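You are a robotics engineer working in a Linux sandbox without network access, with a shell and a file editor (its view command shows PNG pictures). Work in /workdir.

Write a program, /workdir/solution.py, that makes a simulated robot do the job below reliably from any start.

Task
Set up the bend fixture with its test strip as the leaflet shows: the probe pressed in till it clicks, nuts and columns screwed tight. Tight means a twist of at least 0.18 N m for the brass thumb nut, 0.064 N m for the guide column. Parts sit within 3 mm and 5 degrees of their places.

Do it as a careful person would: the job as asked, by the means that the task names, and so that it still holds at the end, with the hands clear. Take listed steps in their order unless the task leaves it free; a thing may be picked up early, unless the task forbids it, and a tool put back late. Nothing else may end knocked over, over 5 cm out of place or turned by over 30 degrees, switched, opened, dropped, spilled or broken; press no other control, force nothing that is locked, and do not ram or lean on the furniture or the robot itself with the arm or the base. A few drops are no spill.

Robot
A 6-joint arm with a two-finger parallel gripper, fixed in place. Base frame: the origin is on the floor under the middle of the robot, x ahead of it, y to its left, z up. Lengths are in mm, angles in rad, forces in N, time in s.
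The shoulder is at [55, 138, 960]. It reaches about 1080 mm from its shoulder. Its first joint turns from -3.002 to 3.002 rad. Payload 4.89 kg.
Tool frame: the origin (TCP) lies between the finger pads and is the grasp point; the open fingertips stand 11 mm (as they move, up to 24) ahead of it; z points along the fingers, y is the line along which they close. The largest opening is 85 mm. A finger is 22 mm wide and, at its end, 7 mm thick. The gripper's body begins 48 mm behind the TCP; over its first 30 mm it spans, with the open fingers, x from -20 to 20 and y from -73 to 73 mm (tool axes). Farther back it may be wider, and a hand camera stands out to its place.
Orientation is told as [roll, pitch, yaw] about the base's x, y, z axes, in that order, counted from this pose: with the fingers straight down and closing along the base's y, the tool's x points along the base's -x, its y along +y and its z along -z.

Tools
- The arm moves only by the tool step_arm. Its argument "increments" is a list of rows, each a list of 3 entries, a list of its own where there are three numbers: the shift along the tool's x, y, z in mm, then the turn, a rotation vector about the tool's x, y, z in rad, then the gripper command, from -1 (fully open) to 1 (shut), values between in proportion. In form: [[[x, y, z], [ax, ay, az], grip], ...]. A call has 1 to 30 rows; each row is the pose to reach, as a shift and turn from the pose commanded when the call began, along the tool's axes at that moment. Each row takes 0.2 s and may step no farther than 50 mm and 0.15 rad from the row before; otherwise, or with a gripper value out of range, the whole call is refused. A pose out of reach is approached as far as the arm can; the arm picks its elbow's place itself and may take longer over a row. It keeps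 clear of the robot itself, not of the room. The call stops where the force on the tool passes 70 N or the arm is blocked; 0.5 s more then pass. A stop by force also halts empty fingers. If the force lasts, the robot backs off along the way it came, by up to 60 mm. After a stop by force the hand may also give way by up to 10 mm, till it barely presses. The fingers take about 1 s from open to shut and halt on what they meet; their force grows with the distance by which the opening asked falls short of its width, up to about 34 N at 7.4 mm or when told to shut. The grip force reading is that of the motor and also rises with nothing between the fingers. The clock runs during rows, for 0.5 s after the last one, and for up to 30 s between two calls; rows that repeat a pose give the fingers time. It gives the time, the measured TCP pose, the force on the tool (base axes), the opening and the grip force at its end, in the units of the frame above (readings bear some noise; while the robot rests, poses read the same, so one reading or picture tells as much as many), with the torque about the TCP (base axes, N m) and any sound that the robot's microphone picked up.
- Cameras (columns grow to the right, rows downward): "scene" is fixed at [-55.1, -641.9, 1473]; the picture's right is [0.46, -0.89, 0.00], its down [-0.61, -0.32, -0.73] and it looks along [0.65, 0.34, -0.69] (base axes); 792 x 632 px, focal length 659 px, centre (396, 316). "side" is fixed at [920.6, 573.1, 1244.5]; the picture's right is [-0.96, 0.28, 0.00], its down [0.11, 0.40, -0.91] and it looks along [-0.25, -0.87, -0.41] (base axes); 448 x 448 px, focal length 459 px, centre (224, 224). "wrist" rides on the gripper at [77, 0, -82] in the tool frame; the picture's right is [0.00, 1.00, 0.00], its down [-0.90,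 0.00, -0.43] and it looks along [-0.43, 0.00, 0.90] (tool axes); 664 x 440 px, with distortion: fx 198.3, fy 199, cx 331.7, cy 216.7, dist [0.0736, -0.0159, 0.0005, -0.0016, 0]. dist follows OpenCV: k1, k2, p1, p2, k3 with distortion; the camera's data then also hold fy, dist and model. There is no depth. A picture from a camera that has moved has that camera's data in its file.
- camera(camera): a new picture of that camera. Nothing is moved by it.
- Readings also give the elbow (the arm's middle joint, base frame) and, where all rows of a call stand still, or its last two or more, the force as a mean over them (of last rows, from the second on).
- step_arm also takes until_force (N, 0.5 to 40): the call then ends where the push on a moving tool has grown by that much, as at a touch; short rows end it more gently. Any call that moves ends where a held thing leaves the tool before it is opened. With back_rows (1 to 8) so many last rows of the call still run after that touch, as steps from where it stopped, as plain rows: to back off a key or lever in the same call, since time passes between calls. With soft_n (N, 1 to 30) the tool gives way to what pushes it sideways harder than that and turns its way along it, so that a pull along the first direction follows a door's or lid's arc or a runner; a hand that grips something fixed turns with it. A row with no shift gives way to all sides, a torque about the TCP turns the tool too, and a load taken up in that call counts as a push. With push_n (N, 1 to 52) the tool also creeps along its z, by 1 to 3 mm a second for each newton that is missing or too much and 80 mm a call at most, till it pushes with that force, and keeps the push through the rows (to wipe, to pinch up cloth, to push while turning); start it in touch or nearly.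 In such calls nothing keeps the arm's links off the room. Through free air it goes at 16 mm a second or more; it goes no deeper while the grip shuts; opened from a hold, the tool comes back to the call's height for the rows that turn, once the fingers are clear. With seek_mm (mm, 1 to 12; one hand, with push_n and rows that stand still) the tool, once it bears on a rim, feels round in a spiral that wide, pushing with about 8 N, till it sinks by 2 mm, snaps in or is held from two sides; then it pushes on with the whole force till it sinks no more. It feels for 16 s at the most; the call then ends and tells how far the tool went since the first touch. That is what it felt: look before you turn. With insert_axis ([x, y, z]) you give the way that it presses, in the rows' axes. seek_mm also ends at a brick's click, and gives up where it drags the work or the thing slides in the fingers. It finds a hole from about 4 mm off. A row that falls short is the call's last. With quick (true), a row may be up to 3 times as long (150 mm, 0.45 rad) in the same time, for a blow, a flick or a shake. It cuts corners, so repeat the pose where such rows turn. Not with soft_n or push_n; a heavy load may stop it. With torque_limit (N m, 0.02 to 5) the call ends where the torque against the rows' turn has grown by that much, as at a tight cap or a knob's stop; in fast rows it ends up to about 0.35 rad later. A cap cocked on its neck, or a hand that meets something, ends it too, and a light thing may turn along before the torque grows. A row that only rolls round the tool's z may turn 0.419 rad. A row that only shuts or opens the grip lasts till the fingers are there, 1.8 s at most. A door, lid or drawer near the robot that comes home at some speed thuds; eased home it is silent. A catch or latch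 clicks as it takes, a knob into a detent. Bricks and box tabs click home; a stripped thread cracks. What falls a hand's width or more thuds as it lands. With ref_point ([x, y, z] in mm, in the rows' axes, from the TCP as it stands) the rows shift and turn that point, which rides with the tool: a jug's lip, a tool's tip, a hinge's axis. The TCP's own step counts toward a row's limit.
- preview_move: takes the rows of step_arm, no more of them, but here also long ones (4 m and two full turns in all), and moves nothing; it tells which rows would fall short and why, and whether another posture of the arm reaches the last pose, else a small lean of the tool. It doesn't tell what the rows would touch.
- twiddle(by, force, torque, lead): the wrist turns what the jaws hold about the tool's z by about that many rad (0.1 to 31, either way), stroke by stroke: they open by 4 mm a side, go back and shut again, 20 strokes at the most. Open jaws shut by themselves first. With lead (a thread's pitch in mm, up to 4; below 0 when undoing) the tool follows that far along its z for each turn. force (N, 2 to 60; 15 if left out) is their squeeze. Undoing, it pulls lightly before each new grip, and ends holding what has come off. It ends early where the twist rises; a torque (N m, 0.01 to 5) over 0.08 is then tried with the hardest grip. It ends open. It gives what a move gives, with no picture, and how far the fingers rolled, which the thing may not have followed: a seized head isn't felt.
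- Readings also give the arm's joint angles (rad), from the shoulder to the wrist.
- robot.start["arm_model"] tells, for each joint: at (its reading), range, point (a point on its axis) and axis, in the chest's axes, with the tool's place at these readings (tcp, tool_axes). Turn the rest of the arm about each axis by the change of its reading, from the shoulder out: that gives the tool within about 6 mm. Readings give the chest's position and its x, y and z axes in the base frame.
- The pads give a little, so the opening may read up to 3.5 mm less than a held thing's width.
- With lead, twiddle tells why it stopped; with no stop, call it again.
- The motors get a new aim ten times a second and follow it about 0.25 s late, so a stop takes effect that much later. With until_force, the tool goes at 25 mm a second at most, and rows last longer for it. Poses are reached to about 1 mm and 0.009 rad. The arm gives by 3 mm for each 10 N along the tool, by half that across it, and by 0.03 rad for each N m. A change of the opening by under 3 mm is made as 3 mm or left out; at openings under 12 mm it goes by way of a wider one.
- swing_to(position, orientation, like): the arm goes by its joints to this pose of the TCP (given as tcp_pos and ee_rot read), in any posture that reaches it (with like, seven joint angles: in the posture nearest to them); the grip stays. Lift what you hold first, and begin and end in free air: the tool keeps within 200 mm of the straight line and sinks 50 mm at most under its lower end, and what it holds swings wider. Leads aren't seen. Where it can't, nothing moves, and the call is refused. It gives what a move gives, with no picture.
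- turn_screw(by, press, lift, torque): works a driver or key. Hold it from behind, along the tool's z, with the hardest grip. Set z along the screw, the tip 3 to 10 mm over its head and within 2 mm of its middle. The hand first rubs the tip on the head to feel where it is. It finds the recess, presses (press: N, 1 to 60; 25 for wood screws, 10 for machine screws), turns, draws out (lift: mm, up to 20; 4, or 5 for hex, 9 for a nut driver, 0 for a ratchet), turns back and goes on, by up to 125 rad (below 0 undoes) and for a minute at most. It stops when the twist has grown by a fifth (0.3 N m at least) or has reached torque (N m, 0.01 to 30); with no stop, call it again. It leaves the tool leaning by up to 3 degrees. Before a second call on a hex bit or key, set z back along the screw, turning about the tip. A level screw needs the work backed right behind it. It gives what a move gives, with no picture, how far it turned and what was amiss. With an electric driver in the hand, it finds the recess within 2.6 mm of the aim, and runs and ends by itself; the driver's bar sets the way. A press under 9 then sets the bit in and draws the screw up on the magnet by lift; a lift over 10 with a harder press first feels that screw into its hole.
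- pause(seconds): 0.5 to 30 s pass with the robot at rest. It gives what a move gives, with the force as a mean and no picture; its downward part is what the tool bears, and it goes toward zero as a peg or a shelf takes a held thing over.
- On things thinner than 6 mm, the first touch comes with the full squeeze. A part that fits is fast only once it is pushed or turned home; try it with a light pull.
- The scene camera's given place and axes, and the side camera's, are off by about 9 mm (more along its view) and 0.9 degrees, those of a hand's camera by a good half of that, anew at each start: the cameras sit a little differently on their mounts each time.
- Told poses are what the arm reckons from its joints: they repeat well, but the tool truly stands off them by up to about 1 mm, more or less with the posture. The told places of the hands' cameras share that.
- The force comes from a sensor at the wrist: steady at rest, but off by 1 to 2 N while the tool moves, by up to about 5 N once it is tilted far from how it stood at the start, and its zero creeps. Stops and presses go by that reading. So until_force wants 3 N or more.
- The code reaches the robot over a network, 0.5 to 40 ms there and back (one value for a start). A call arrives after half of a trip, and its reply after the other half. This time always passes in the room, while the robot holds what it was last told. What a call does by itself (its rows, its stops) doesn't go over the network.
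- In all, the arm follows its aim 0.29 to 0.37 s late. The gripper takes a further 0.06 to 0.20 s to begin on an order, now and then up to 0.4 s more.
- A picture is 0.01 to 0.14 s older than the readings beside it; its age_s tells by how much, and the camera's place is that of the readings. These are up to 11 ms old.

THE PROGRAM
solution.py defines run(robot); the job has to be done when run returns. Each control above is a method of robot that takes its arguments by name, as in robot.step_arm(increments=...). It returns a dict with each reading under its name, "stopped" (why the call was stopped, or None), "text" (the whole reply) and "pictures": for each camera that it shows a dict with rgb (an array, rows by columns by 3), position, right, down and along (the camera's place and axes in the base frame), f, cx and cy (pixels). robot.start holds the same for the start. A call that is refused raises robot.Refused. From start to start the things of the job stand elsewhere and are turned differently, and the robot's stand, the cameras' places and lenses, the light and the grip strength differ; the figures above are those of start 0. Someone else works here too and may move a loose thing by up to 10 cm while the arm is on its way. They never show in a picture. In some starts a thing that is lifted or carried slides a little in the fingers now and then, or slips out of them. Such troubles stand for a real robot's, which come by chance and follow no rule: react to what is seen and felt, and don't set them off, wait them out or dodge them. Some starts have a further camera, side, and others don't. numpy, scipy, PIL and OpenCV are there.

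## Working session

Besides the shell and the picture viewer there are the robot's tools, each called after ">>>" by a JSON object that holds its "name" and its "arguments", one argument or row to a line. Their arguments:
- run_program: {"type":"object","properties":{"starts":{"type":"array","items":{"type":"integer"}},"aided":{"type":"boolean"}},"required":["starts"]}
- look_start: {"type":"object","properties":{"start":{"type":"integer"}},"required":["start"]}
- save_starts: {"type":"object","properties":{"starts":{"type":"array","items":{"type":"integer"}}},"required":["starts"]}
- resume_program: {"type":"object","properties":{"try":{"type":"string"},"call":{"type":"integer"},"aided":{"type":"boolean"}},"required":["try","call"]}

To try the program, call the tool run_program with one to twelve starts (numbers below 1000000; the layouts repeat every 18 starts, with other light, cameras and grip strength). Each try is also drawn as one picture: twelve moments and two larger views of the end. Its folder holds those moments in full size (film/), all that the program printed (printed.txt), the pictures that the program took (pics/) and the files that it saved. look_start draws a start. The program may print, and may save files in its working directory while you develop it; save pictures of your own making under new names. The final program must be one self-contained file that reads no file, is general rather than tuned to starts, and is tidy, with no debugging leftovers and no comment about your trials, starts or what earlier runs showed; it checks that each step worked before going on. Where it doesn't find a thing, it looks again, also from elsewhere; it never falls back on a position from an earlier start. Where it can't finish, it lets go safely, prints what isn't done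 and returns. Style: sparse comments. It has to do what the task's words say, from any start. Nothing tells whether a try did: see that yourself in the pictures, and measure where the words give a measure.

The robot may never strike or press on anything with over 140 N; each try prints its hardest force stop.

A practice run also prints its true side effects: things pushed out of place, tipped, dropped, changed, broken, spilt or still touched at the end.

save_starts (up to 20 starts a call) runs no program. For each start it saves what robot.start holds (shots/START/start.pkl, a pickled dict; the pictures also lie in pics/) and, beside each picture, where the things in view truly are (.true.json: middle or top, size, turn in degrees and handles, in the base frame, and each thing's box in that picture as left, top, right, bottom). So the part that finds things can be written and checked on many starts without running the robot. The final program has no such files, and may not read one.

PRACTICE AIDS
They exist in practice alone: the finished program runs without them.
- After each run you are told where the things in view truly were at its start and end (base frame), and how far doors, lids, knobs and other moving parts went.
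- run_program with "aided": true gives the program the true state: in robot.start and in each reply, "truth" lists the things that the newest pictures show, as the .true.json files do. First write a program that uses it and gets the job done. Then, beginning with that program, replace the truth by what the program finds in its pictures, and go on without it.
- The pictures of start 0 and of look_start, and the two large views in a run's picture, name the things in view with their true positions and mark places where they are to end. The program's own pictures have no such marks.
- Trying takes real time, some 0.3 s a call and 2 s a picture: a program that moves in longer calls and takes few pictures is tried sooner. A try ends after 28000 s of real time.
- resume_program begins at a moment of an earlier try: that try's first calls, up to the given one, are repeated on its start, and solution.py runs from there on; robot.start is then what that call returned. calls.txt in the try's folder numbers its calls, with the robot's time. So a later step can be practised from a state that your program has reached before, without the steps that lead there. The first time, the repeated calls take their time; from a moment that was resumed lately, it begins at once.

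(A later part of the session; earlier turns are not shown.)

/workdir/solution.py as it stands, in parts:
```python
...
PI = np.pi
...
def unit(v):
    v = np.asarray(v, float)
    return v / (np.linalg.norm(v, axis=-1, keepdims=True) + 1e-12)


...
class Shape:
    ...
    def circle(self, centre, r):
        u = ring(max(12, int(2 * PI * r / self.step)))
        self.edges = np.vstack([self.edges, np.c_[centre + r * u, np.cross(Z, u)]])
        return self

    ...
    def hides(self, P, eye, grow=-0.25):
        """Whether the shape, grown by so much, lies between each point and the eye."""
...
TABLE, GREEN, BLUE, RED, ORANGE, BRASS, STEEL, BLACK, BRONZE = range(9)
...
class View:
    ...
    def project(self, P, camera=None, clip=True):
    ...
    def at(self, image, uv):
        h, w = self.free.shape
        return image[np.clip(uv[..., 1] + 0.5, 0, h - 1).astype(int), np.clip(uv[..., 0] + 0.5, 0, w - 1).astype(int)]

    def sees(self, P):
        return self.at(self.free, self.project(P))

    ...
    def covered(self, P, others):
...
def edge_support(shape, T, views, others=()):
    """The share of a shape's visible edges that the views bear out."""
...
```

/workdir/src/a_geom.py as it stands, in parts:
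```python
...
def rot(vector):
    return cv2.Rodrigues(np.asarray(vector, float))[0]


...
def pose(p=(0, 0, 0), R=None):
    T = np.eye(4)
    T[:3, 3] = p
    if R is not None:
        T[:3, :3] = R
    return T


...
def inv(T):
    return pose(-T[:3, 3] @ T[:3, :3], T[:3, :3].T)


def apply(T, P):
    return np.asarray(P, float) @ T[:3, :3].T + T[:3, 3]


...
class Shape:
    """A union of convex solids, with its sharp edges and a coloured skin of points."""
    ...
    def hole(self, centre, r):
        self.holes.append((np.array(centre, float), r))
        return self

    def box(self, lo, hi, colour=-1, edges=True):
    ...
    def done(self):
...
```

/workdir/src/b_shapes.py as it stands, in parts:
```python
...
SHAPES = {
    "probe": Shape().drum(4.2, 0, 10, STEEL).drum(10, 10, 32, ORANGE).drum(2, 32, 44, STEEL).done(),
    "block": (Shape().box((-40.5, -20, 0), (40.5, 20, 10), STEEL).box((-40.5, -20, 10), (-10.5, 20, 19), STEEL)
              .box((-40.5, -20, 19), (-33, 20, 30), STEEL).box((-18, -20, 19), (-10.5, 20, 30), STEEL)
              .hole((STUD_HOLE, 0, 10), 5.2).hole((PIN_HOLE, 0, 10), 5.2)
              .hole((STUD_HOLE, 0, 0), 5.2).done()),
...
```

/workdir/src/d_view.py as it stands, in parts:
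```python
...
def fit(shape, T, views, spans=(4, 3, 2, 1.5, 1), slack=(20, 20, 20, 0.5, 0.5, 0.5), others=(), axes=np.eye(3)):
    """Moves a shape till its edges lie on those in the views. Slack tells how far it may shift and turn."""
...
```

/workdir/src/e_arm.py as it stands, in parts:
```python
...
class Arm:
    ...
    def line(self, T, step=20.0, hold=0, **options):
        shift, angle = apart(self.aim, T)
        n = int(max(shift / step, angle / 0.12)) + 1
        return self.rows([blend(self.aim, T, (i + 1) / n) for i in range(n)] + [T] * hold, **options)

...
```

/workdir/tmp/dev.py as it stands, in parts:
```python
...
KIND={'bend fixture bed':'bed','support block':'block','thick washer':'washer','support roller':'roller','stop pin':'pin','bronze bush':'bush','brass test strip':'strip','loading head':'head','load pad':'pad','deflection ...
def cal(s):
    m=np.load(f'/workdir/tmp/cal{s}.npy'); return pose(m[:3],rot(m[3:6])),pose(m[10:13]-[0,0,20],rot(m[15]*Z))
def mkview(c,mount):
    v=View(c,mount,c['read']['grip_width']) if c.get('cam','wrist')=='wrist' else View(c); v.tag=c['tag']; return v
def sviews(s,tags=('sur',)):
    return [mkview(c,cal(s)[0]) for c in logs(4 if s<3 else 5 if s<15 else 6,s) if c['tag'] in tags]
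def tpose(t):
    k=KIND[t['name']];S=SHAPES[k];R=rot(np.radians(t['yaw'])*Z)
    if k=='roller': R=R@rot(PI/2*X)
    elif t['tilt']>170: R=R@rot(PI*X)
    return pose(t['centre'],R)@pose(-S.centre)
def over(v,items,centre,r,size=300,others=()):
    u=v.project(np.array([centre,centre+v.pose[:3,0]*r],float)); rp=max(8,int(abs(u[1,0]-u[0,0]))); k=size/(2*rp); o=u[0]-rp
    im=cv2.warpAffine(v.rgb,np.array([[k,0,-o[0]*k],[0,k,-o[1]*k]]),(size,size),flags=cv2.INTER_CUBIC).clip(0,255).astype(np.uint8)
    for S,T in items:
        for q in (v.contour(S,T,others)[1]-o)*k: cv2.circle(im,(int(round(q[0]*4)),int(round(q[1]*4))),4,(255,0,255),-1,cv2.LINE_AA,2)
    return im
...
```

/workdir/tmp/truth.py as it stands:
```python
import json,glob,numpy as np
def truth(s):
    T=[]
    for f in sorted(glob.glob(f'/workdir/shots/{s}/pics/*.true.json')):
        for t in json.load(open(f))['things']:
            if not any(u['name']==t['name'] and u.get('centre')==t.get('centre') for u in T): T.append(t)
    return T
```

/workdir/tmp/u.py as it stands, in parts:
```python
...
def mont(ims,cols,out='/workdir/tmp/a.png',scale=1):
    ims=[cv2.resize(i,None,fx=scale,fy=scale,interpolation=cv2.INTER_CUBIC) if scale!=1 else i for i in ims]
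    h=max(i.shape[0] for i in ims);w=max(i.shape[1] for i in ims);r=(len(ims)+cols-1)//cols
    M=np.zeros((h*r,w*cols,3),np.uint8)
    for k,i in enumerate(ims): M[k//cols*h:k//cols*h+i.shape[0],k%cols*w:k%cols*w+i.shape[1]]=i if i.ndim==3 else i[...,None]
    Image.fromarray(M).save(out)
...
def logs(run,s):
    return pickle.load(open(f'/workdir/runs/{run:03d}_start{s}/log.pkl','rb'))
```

```bash
cd /workdir; head -28 runs/012_start6/printed.txt | cut -c1-300
```

```text
PICK column 2
column [ 331.82 -505.4   750.19] [-0. -0.  1.] 0.7068653493538349
width 15.5
inhand [-0.17  0.28  0.04]
goal [ 625.08 -278.32  857.86] err [-0.78  0.32]
  #18 t28.6 step_arm {'until_force': 5} p[624.6, -278.5, 861.1] r[0.0, 0.004, 2.225] F[0.5, 0.0, -1.1] M[0.03, 0.01, 0.0] w15.5 g44.1 stopped in row 9: the force on the tool changed by as much as was asked; the commanded pose now lies on the row's line, as far along as the tool got
above goal 3.2
  #20 t33.1 step_arm {'push_n': 6, 'seek_mm': 3} p[624.6, -278.5, 861.1] r[0.002, 0.004, 2.225] F[-0.9, 0.53, 5.48] M[-0.03, 0.02, -0.01] w15.5 g43.3 the tool went since the first touch: [-0.1, 0.0, 0.0] | stopped in row 3: it sank and bears again, or is held from two sides; the commanded pose is no
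  #22 t38.4 step_arm {'push_n': 4, 'torque_limit': 0.08} p[624.9, -278.4, 859.9] r[0.001, 0.0, 2.707] F[-0.1, 0.5, 3.8] M[0.17, 0.03, 0.02] w15.5 g43.9 
  #24 t101.2 twiddle {'by': 25, 'force': 15, 'torque': 0.14, 'lead': 1.25} p[625.1, -278.8, 858.5] r[-0.004, -0.017, 2.878] F[0.31, -0.31, 1.59] M[0.06, 0.07, 0.01] w24.8 g0.0 fingers rolled: 15.533 | strokes: 6
  #26 t143.9 twiddle {'by': 25, 'force': 15, 'torque': 0.14, 'lead': 1.25} p[625.2, -278.8, 857.7] r[0.003, 0.002, -0.002] F[-0.09, 0.38, 1.28] M[0.0, -0.02, 0.0] w24.8 g0.0 fingers rolled: 3.77 | strokes: 5 | stopped: the twist at the wrist rose to the torque asked for
PICK column 30
column [850.73  12.92 749.77] [-0.  0.  1.] 0.686350407014007
width 15.5
inhand [-0.05  0.31 -0.02]
goal [ 555.56 -209.27  857.81] err [-0.26 -0.23]
  #46 t171.0 step_arm {'until_force': 5} p[555.7, -209.4, 861.2] r[-0.002, 0.007, 2.253] F[0.4, 0.4, 2.0] M[-0.03, -0.04, -0.02] w15.5 g43.9 stopped in row 8: the force on the tool changed by as much as was asked; the commanded pose now lies on the row's line, as far along as the tool got
above goal 3.4
  #48 t175.9 step_arm {'push_n': 6, 'seek_mm': 3} p[555.6, -209.4, 861.2] r[-0.002, 0.009, 2.253] F[-0.31, 0.27, 5.93] M[-0.16, -0.07, 0.02] w15.5 g44.1 the tool went since the first touch: [-0.1, 0.0, 0.0] | stopped in row 3: it sank and bears again, or is held from two sides; the commanded pose is
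  #50 t180.8 step_arm {'push_n': 4, 'torque_limit': 0.08} p[555.9, -209.3, 859.8] r[0.002, 0.007, 2.733] F[1.1, 0.3, 1.9] M[-0.03, 0.1, 0.0] w15.5 g43.8 
  #52 t244.1 twiddle {'by': 25, 'force': 15, 'torque': 0.14, 'lead': 1.25} p[555.3, -208.9, 857.4] r[0.002, 0.005, 2.909] F[0.07, 0.48, 0.84] M[0.0, 0.02, 0.0] w24.8 g0.1 fingers rolled: 15.533 | strokes: 6
  #54 t278.9 twiddle {'by': 25, 'force': 15, 'torque': 0.14, 'lead': 1.25} p[555.7, -209.1, 857.0] r[0.002, -0.018, -1.143] F[0.03, -0.84, 0.57] M[0.12, 0.0, 0.01] w24.8 g0.1 fingers rolled: 3.595 | strokes: 4 | stopped: the twist at the wrist rose to the torque asked for
PICK head 58
head [ 420.54 -589.47  745.87] [0.01 0.01 1.  ] 0.6616817471599126
width 36.0
inhand [-0.15  0.06 -0.18]
goal [ 589.88 -243.22  798.85] err [0.32 0.22]
  #73 t309.1 step_arm {'until_force': 5} p[590.1, -243.3, 843.6] r[0.002, 0.005, -0.786] F[0.7, 0.0, -0.5] M[0.0, 0.08, 0.01] w36.0 g44.2 
```

```bash
cd /workdir
cat > tmp/t4.py <<'E'
from dev import *
L=logs(12,6)
mount=pose([1.68,-.62,-2.84],rot(np.radians([.085,-.04,-.532])));bed=pose([589.55,-244.53,740.7],rot(np.radians(-134.83)*Z))
V=[mkview(c,mount) for c in L[-4:]]
it=[('head',(0,0,20)),('column',(0,49,10)),('column',(0,-49,10)),('bush',(0,49,36)),('bush',(0,-49,36)),('pad',(0,0,40))]
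items=[(SHAPES[k],bed@pose(p)) for k,p in it]
for i,(k,p) in enumerate(it):
    T=fit(*items[i],V,others=items[:i]+items[i+1:]);print(k,(inv(bed)@T)[:3,3],T[:3,2]);items[i]=(items[i][0],T)
ims=[over(v,items,apply(bed,[0,0,60]),95,440) for v in V[:3]]
for c in L:
    if c['cam']=='wrist' and c['tag']=='head' and 66<c['n']<78: v=mkview(c,mount);ims.append(over(v,[],apply(v.tool,[0,0,30]),75,440))
mont(ims,3)
E
cd tmp && python3 t4.py
```

```text
head [-1.59 -1.01 19.73] [-0.04 -0.05  1.  ]
column [-0.57 48.72  9.28] [-0.   -0.01  1.  ]
column [ -0.19 -48.66   9.77] [-0. -0.  1.]
bush [-0.11 48.17 36.21] [ 0.   -0.02  1.  ]
bush [ -0.2  -48.93  36.32] [-0.02 -0.01  1.  ]
pad [-0.26 -1.38 39.48] [ 0.   -0.01  1.  ]
```

View /workdir/tmp/a.png

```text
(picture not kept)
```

```bash
cd /workdir; cat src/x1.py | head -60; cat tmp/truth.py; cat > tmp/t4.py <<'E'
from dev import *
V=sviews(1)
mont([v.rgb.astype(np.uint8) for v in V[:9]],3,scale=.75)
E
cd tmp && python3 t4.py
```

```text
def down(yaw,tilt=0): return Rz(yaw)@R0@rv([0,tilt,0])
def yaw_of(R): return np.arctan2(-R[0,1],R[1,1])
def goyaw(A,p,yaw,tilt=0,**kw):
    q=A.last['joint angles']; y0=yaw_of(A.R); y0+=2*np.pi*np.round((q[0]-q[6]-y0)/2/np.pi)
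    p=np.array(p,float)
    if abs(yaw-y0)>2.5: A.go((A.p+p)/2,down((yaw+y0)/2))
    return A.go(p,down(yaw,tilt),**kw)
CAM=np.array([77,0,-82.])
import json,glob,numpy as np
def truth(s):
    T=[]
    for f in sorted(glob.glob(f'/workdir/shots/{s}/pics/*.true.json')):
        for t in json.load(open(f))['things']:
            if not any(u['name']==t['name'] and u.get('centre')==t.get('centre') for u in T): T.append(t)
    return T
```

View /workdir/tmp/a.png

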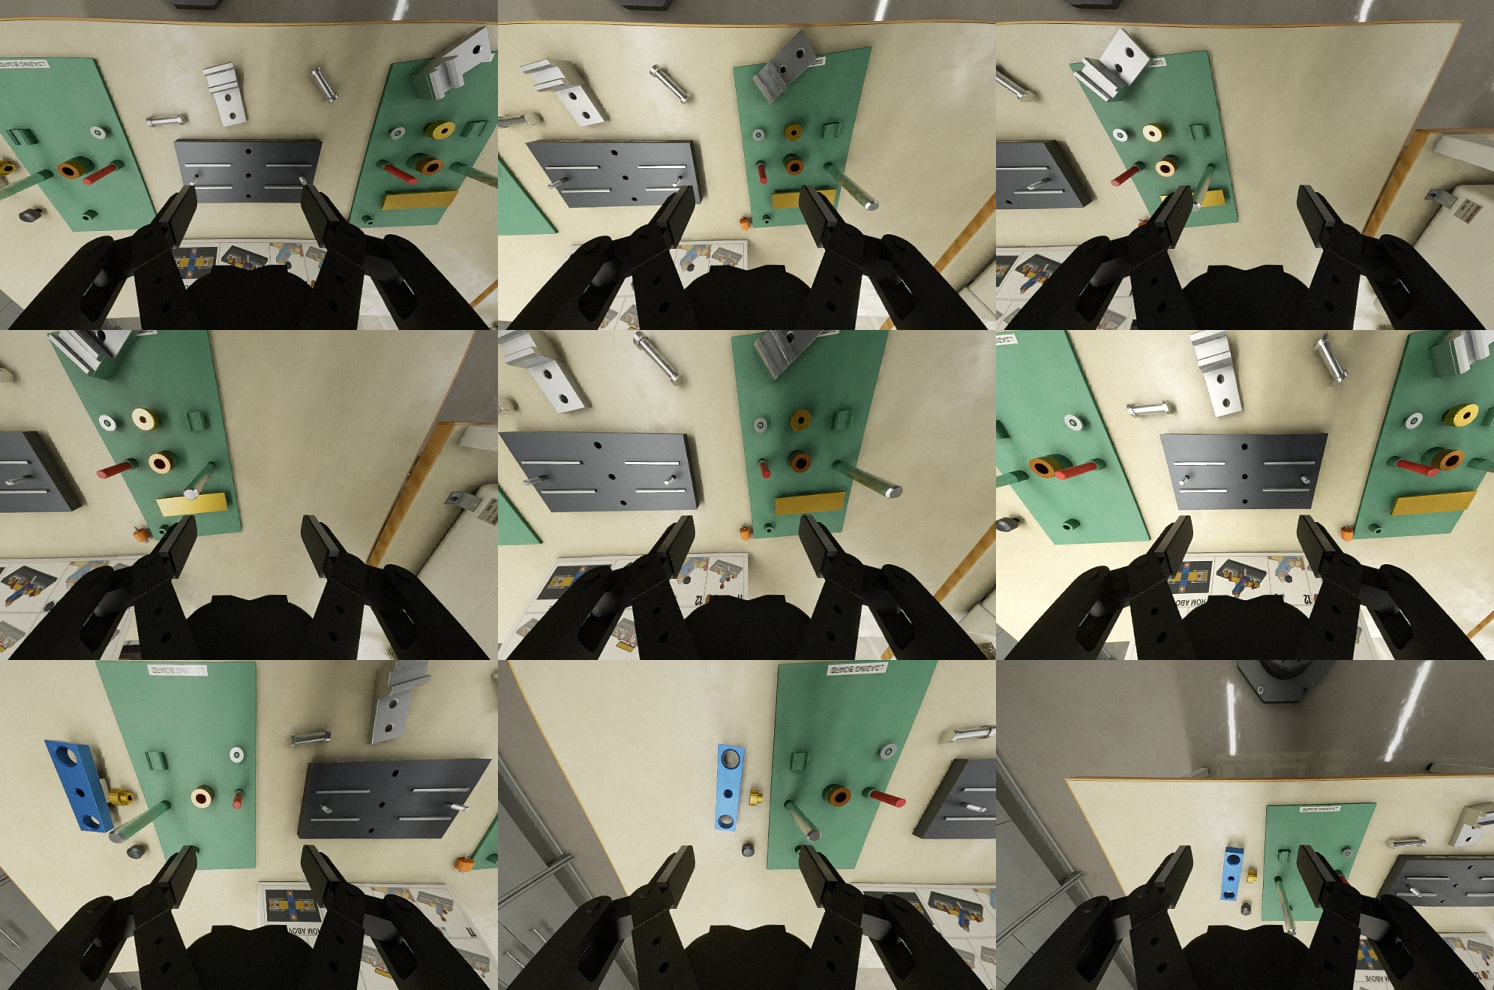

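```bash
cd /workdir && sed -n '/def find_bed/,/^def main/p' runs/005_start3/solution.py | head -40; cat > tmp/t4.py <<'E'
from dev import *
ims=[]
for s in range(18):
    V=sviews(s); m,bed=cal(s)
    gx,gy=np.meshgrid(np.arange(-600,600,2.4),np.arange(330,-260,-2.4))
    P=apply(bed,np.stack([gx,gy,0*gx+12],-1))
    st=[]
    for v in V:
        uv=v.project(P); c=v.at(v.rgb,uv).copy(); ok=v.at(v.free,uv)&(np.linalg.norm(P-v.eye,axis=-1)<430); c[~ok]=np.nan; st.append(c)
    ims.append(np.nan_to_num(np.nanmedian(st,0)).astype(np.uint8)); cv2.putText(ims[-1],str(s),(5,20),0,.7,(255,0,0),2)
mont(ims,3)
E
cd tmp && python3 t4.py 2>/dev/null
```

```text
(no output)
```

View /workdir/tmp/a.png

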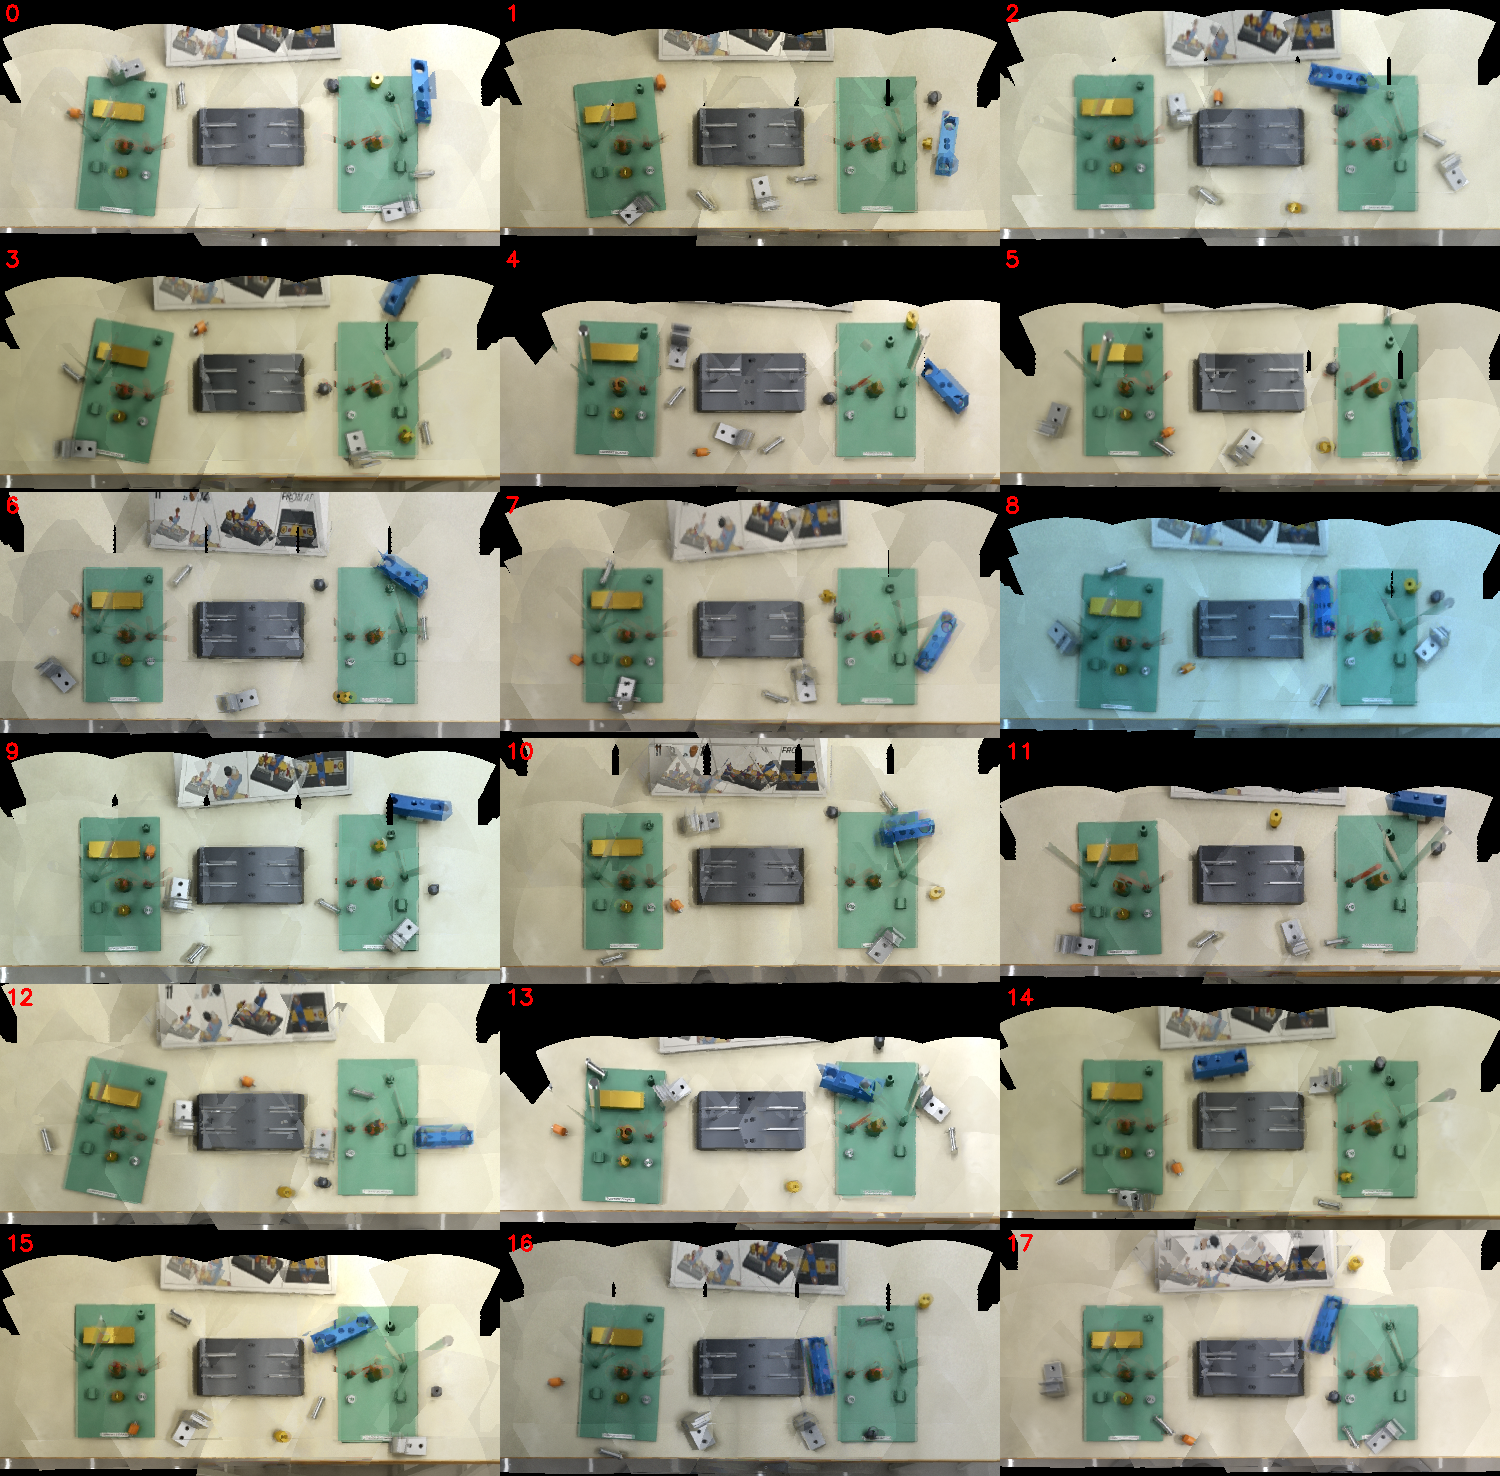

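```bash
cd /workdir && grep -n "scene" runs/005_start3/solution.py | head; sed -n '/^def main/,$p' runs/005_start3/solution.py | head -30; cat > tmp/t5.py <<'E'
from dev import *
import pickle
data={k:[] for k in range(9)};TR={}
for s in range(18):
    V=sviews(s); m,bed=cal(s); items=[]
    for t in truth(s):
        if t['name'] not in KIND or KIND[t['name']]=='bed': continue
        k=KIND[t['name']];S=SHAPES[k];c=np.array(t['centre'],float)
        vs=sorted([v for v in V if v.sees(c)],key=lambda v:np.linalg.norm(v.eye-c))[:4]
        Ts=[tpose(t)] if k!='probe' else [pose(c,rot(a*Z)@rot(PI/2*Y))@pose(-S.centre) for a in np.arange(0,6.28,.5)]
        T=max([fit(S,T,vs) for T in Ts],key=lambda T:edge_support(S,T,vs)); items.append((k,T,edge_support(S,T,vs)))
    TR[s]=items
    gx,gy=np.meshgrid(np.arange(-520,520,12),np.arange(-200,170,12));g=np.c_[gx.ravel(),gy.ravel(),0*gx.ravel()]
    tb=g[((abs(g[:,0])<190)&(abs(g[:,1])>85))|(abs(g[:,0])>420)]; gr=g[(abs(abs(g[:,0])-304)<55)&(g[:,1]<-95)&(g[:,1]>-135)]
    for v in V:
        P=apply(bed,tb);P=P[v.sees(P)&(np.linalg.norm(P-v.eye,axis=1)<450)];c=v.at(v.rgb,v.project(P));w=np.median(c,0)
        data[TABLE].append((c[::5]+3)/(w+3))
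        P=apply(bed,gr);P=P[v.sees(P)&(np.linalg.norm(P-v.eye,axis=1)<450)];data[GREEN].append((v.at(v.rgb,v.project(P))+3)/(w+3))
        for i,(k,T,e) in enumerate(items):
            S=SHAPES[k]
            if e<.4 or np.linalg.norm(T[:3,3]-v.eye)>420: continue
            eye=apply(inv(T),v.eye);sk=S.skin[(unit(eye-S.skin[:,:3])*S.skin[:,3:6]).sum(1)>.4];sk=sk[~S.hides(sk[:,:3],eye)]
            P=apply(T,sk[:,:3]);ok=v.sees(P)&~v.covered(P,[(SHAPES[a],b) for j,(a,b,_) in enumerate(items) if j!=i])
            c=(v.at(v.rgb,v.project(P))+3)/(w+3)
            for cl in range(2,9): data[cl].append(c[ok&(sk[:,6]==cl)][::3 if k in('block','head','strip') else 1])
    print(s,w,' '.join(f'{k[:3]}{e:.2f}' for k,T,e in items if e<.45))
data={k:np.vstack(v) for k,v in data.items()}
pickle.dump((data,TR),open('col.pkl','wb'))
E
cd tmp && python3 t5.py; cat > t6.py <<'E'
from dev import *
data,TR=pickle.load(open('col.pkl','rb'))
cols=[(200,190,150),(0,200,100),(0,100,255),(255,0,0),(255,140,0),(255,255,0),(255,255,255),(160,0,255),(150,80,40)]
ims=[np.zeros((700,700,3),np.uint8) for i in range(2)]
rng=np.random.default_rng(0)
for rep in range(10):
  for k,d in data.items():
    d=d[rng.integers(len(d),size=250)]; n=d/d.mean(1,keepdims=True); a=n[:,0]-n[:,1]; b=(n[:,0]+n[:,1])/2-n[:,2]; L=d.max(1)
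    for x,y in zip(a,b): cv2.circle(ims[0],(int(250+x*200),int(380-y*220)),1,cols[k],-1)
    for x,y in zip(L,b): cv2.circle(ims[1],(int(x*450),int(380-y*220)),1,cols[k],-1)
mont(ims,2)
for k,d in data.items():
    n=d/d.mean(1,keepdims=True); a=n[:,0]-n[:,1]; b=(n[:,0]+n[:,1])/2-n[:,2]; L=d.max(1);p=[3,10,50,90,97]
    print(k,len(d),'hue',np.percentile(np.degrees(np.arctan2(b,a)+1)%360-57.3,p).round(),'sat',np.percentile(np.hypot(a,b),p),'L',np.percentile(L,p))
E
python3 t6.py
```

```text
0 [228. 222. 198.] 
1 [209. 199. 167.] 
2 [200.  199.5 180. ] rol0.39 rol0.41
3 [208. 201. 162.] blo0.39 rol0.39 rol0.42
4 [214. 206. 180.] 
5 [194. 187. 160.] rol0.39
6 [191. 188. 171.] 
7 [190. 183. 162.] blo0.44 rol0.36 blo0.43 rol0.35
8 [149. 193. 204.] blo0.42 rol0.34 rol0.33
9 [199. 204. 183.] 
10 [201. 195. 171.] rol0.44
11 [189. 182. 164.] 
12 [204. 199. 175.] rol0.42 rol0.39
13 [229. 224. 204.] 
14 [182.  178.5 149. ] blo0.33 rol0.35 rol0.42
15 [219. 209. 175.] 
16 [155. 153. 140.] rol0.36
17 [207.  199.  179.5] rol0.33 rol0.35 pro0.45
0 14285 hue [-16.  53. 144. 267. 282.] sat [0.   0.01 0.03 0.08 0.2 ] L [0.62 0.8  1.01 1.16 1.23]
1 4798 hue [183. 189. 200. 206. 210.] sat [0.29 0.31 0.37 0.46 0.5 ] L [0.43 0.51 0.71 0.89 0.94]
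2 4695 hue [235. 237. 243. 246. 248.] sat [0.48 0.63 0.94 1.19 1.32] L [0.41 0.5  0.9  1.26 1.32]
3 11485 hue [ 19.  25.  31.  38. 160.] sat [0.13 0.34 1.19 1.49 1.58] L [0.33 0.4  0.56 0.88 1.03]
4 4591 hue [45. 48. 52. 56. 62.] sat [0.24 0.48 0.87 1.24 1.34] L [0.39 0.5  0.89 1.11 1.18]
5 12532 hue [ 73.  74.  80. 130. 245.] sat [0.04 0.11 0.7  1.02 1.12] L [0.25 0.31 0.73 1.31 1.41]
6 36863 hue [ 63.  86. 251. 260. 265.] sat [0.02 0.04 0.14 0.22 0.4 ] L [0.38 0.48 0.79 1.37 1.51]
7 4514 hue [ 64.  82. 245. 258. 267.] sat [0.02 0.04 0.18 0.3  0.42] L [0.18 0.26 0.43 0.73 0.86]
8 15385 hue [ 50.  55.  66. 169. 186.] sat [0.06 0.15 0.67 1.   1.13] L [0.21 0.24 0.48 1.24 1.31]
```

View /workdir/tmp/a.png

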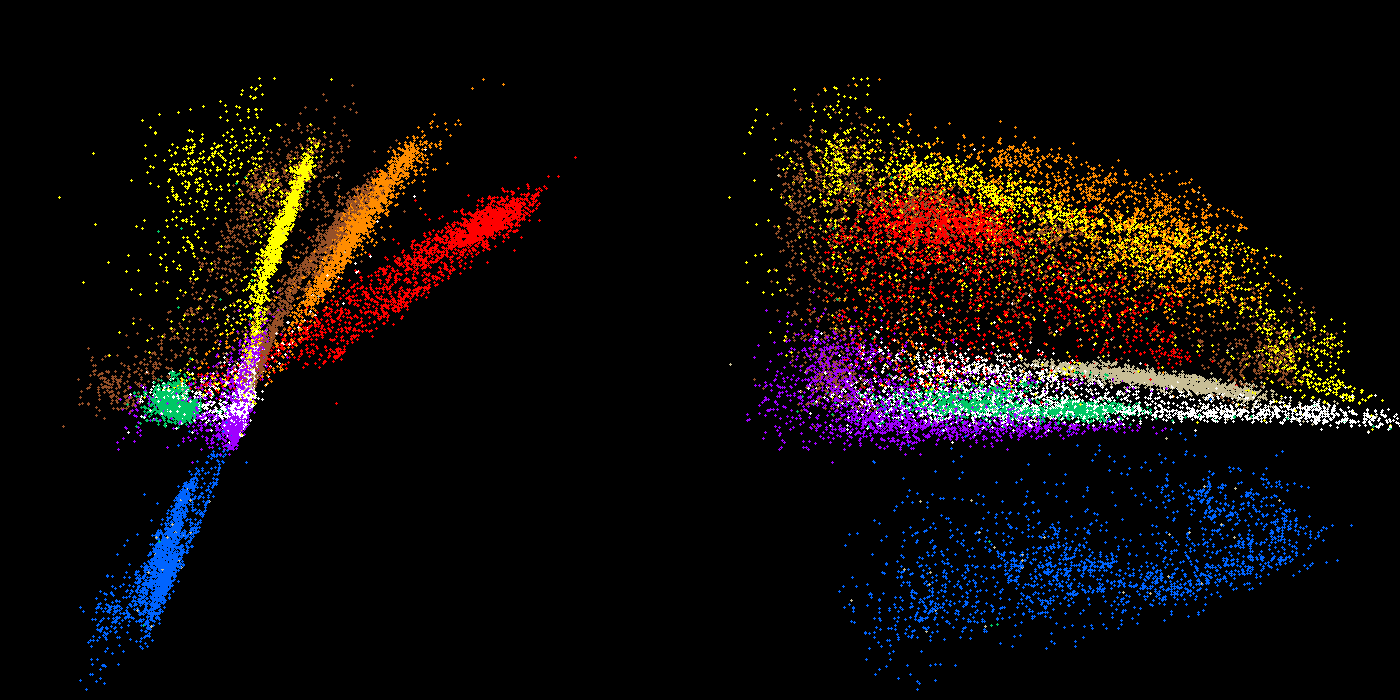

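```bash
cd /workdir && cat > tmp/t4.py <<'E'
from dev import *
mount=pose([1.68,-.62,-2.84],rot(np.radians([.085,-.04,-.532])));bed=pose([589.55,-244.53,740.7],rot(np.radians(-134.83)*Z))
V=[mkview(c,mount) for c in logs(3,6) if c.get('cam','wrist')=='wrist']+sviews(6,('sur','cal'))
ims=[]
for t in truth(6):
    k=KIND.get(t['name'])
    if k in('block','roller','head','pad'):
        S=SHAPES[k];c=np.array(t['centre'],float)
        vs=sorted([v for v in V if v.sees(c)],key=lambda v:np.linalg.norm(v.eye-c))[:6]
        T=fit(S,tpose(t),vs);print(k,apply(T,S.centre),[int(np.linalg.norm(v.eye-c)) for v in vs])
        for v in vs[:3 if k=='block' else 2 if k=='head' else 1]: ims.append(over(v,[(S,T)],c,S.radius*1.1,370))
mont(ims,4)
E
cd tmp && python3 t4.py
```

```text
block [837.28 158.51 756.2 ] [218, 250, 256, 264, 268, 281]
roller [ 798.36 -221.15  749.86] [174, 174, 174, 175, 258, 279]
block [ 485.46 -108.88  755.95] [168, 168, 169, 170, 223, 233]
roller [ 297.44 -542.69  749.14] [214, 247, 253, 253, 253, 266]
head [ 420.79 -588.86  761.74] [204, 205, 205, 205, 223, 271]
pad [ 547.23 -438.27  751.97] [171, 171, 172, 172, 247, 247]
```

View /workdir/tmp/a.png

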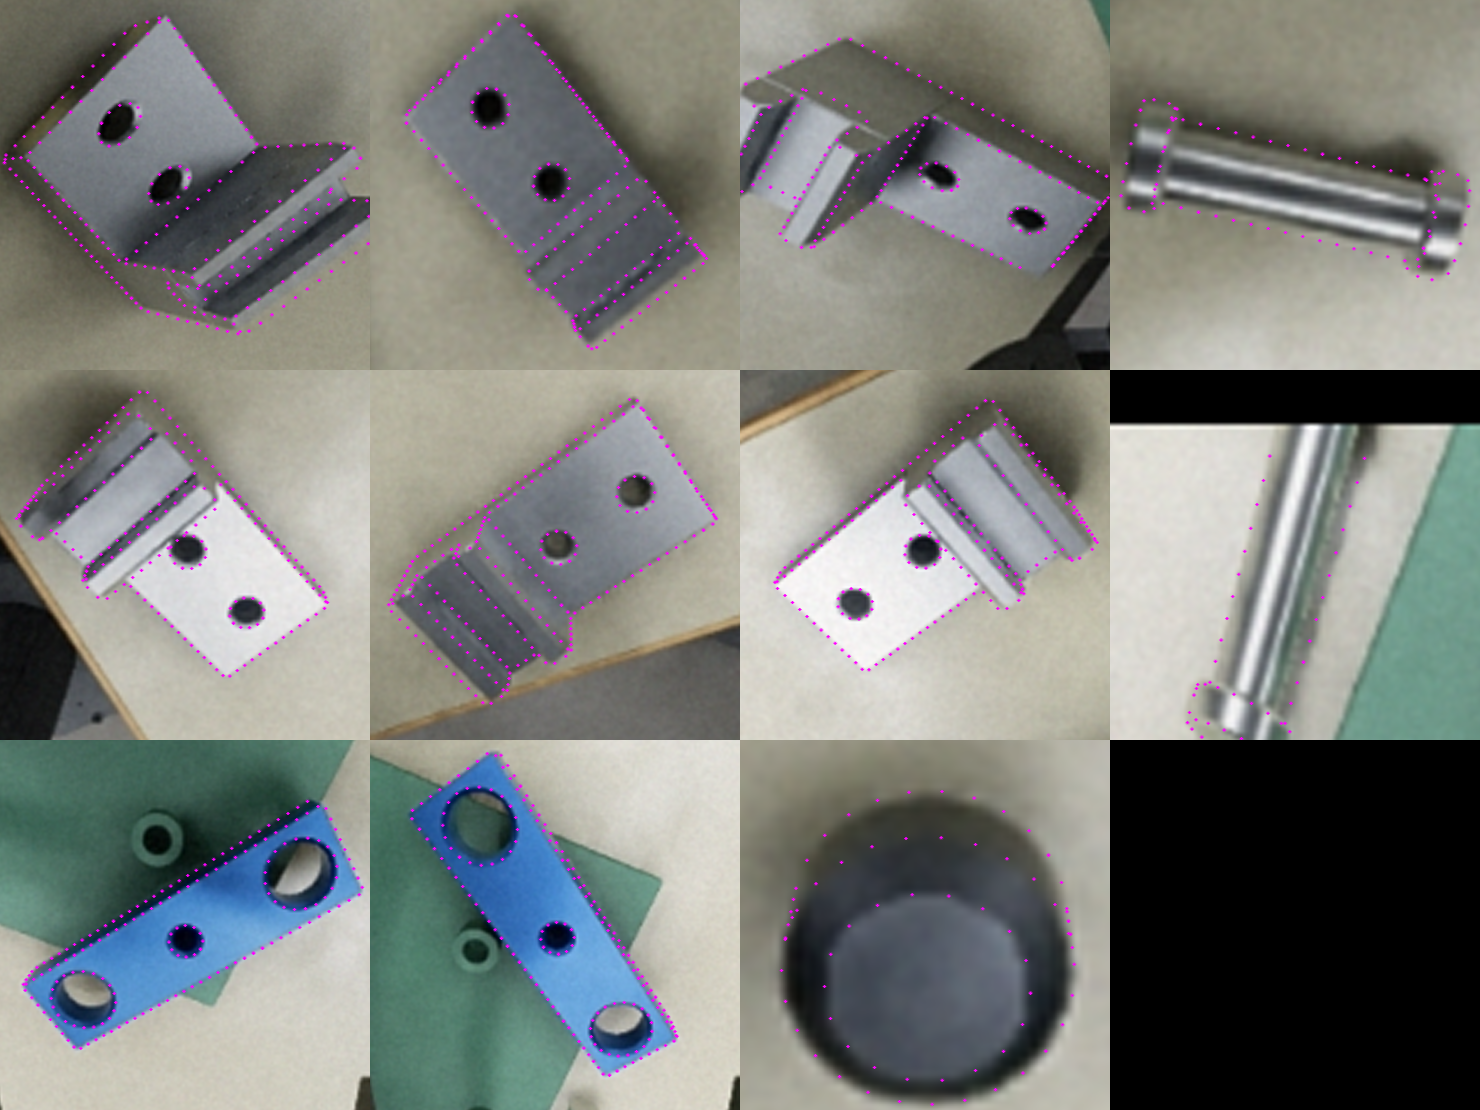

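```bash
cd /workdir && cat > tmp/t4.py <<'E'
from dev import *
mount=pose([1.68,-.62,-2.84],rot(np.radians([.085,-.04,-.532])));bed=pose([589.55,-244.53,740.7],rot(np.radians(-134.83)*Z))
data,TR=pickle.load(open('col.pkl','rb'))
plate=Shape(2).box((-40.5,-20,0),(40.5,20,10),edges=False).box((-40.5,-20,10),(-7,20,30),edges=False).hole((26.5,0,10),5.2).hole((0,0,10),5.2).line((-5,20,10),(40.5,20,10)).line((-5,-20,10),(40.5,-20,10)).line((40.5,-20,10),(40.5,20,10)).done()
C=[];Hs=[]
for s in (0,1,4,5,6,9,11,13,15):
    V=sviews(s,('sur','cal'))
    for k,T,e in TR[s]:
        vs=sorted([v for v in V if v.sees(T[:3,3])],key=lambda v:np.linalg.norm(v.eye-T[:3,3]))[:6]
        if k=='block':
            T=fit(plate,T,vs,spans=(1.5,1,1))
            for v in vs:
                e=apply(inv(T),v.eye)-[-25,0,20];d=np.linalg.norm(e); n=np.sign(e[1])
                u=v.project(apply(T,[[-25,20*n,20],[-24,20*n,20],[-25,20*n,21]]));C.append((np.linalg.svd(u[1:]-u[0])[1][1],v,T,n))
        if k=='head':
            for v in V:
                e=apply(inv(T),v.eye); n=np.sign(e[0])
                if v.sees(apply(T,[[18*n,-50,0],[18*n,50,0]])).all():
                    u=v.project(apply(T,[[18*n,0,10],[18*n,1,10],[18*n,0,11]]));Hs.append((np.linalg.svd(u[1:]-u[0])[1][1],v,T,n))
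ims=[]
for q,v,T,n in sorted(C,key=lambda c:-c[0])[:6]:
    gx,gz=np.meshgrid(np.arange(-45,0,.1),np.arange(35,-2,-.1))
    im=cv2.remap(v.rgb,v.project(apply(T,np.stack([gx,0*gx+20*n,gz],-1))).astype(np.float32),None,cv2.INTER_CUBIC).clip(0,255).astype(np.uint8)
    for x in range(0,450,50):
        for z in range(0,370,50): cv2.circle(im,(x,z),1,(255,0,0),-1)
    ims.append(im)
for q,v,T,n in sorted(Hs,key=lambda c:-c[0])[:3]:
    gx,gz=np.meshgrid(np.arange(-75,75,1/3),np.arange(60,-30,-1/3))
    im=cv2.remap(v.rgb,v.project(apply(T,np.stack([0*gx+18*n,gx,gz],-1))).astype(np.float32),None,cv2.INTER_CUBIC).clip(0,255).astype(np.uint8)
    for x in range(15,450,30):
        for z in range(0,270,30): cv2.circle(im,(x,z),1,(255,0,0),-1)
    ims.append(im)
mont(ims,3)
E
cd tmp && python3 t4.py
```

```text
(no output)
```

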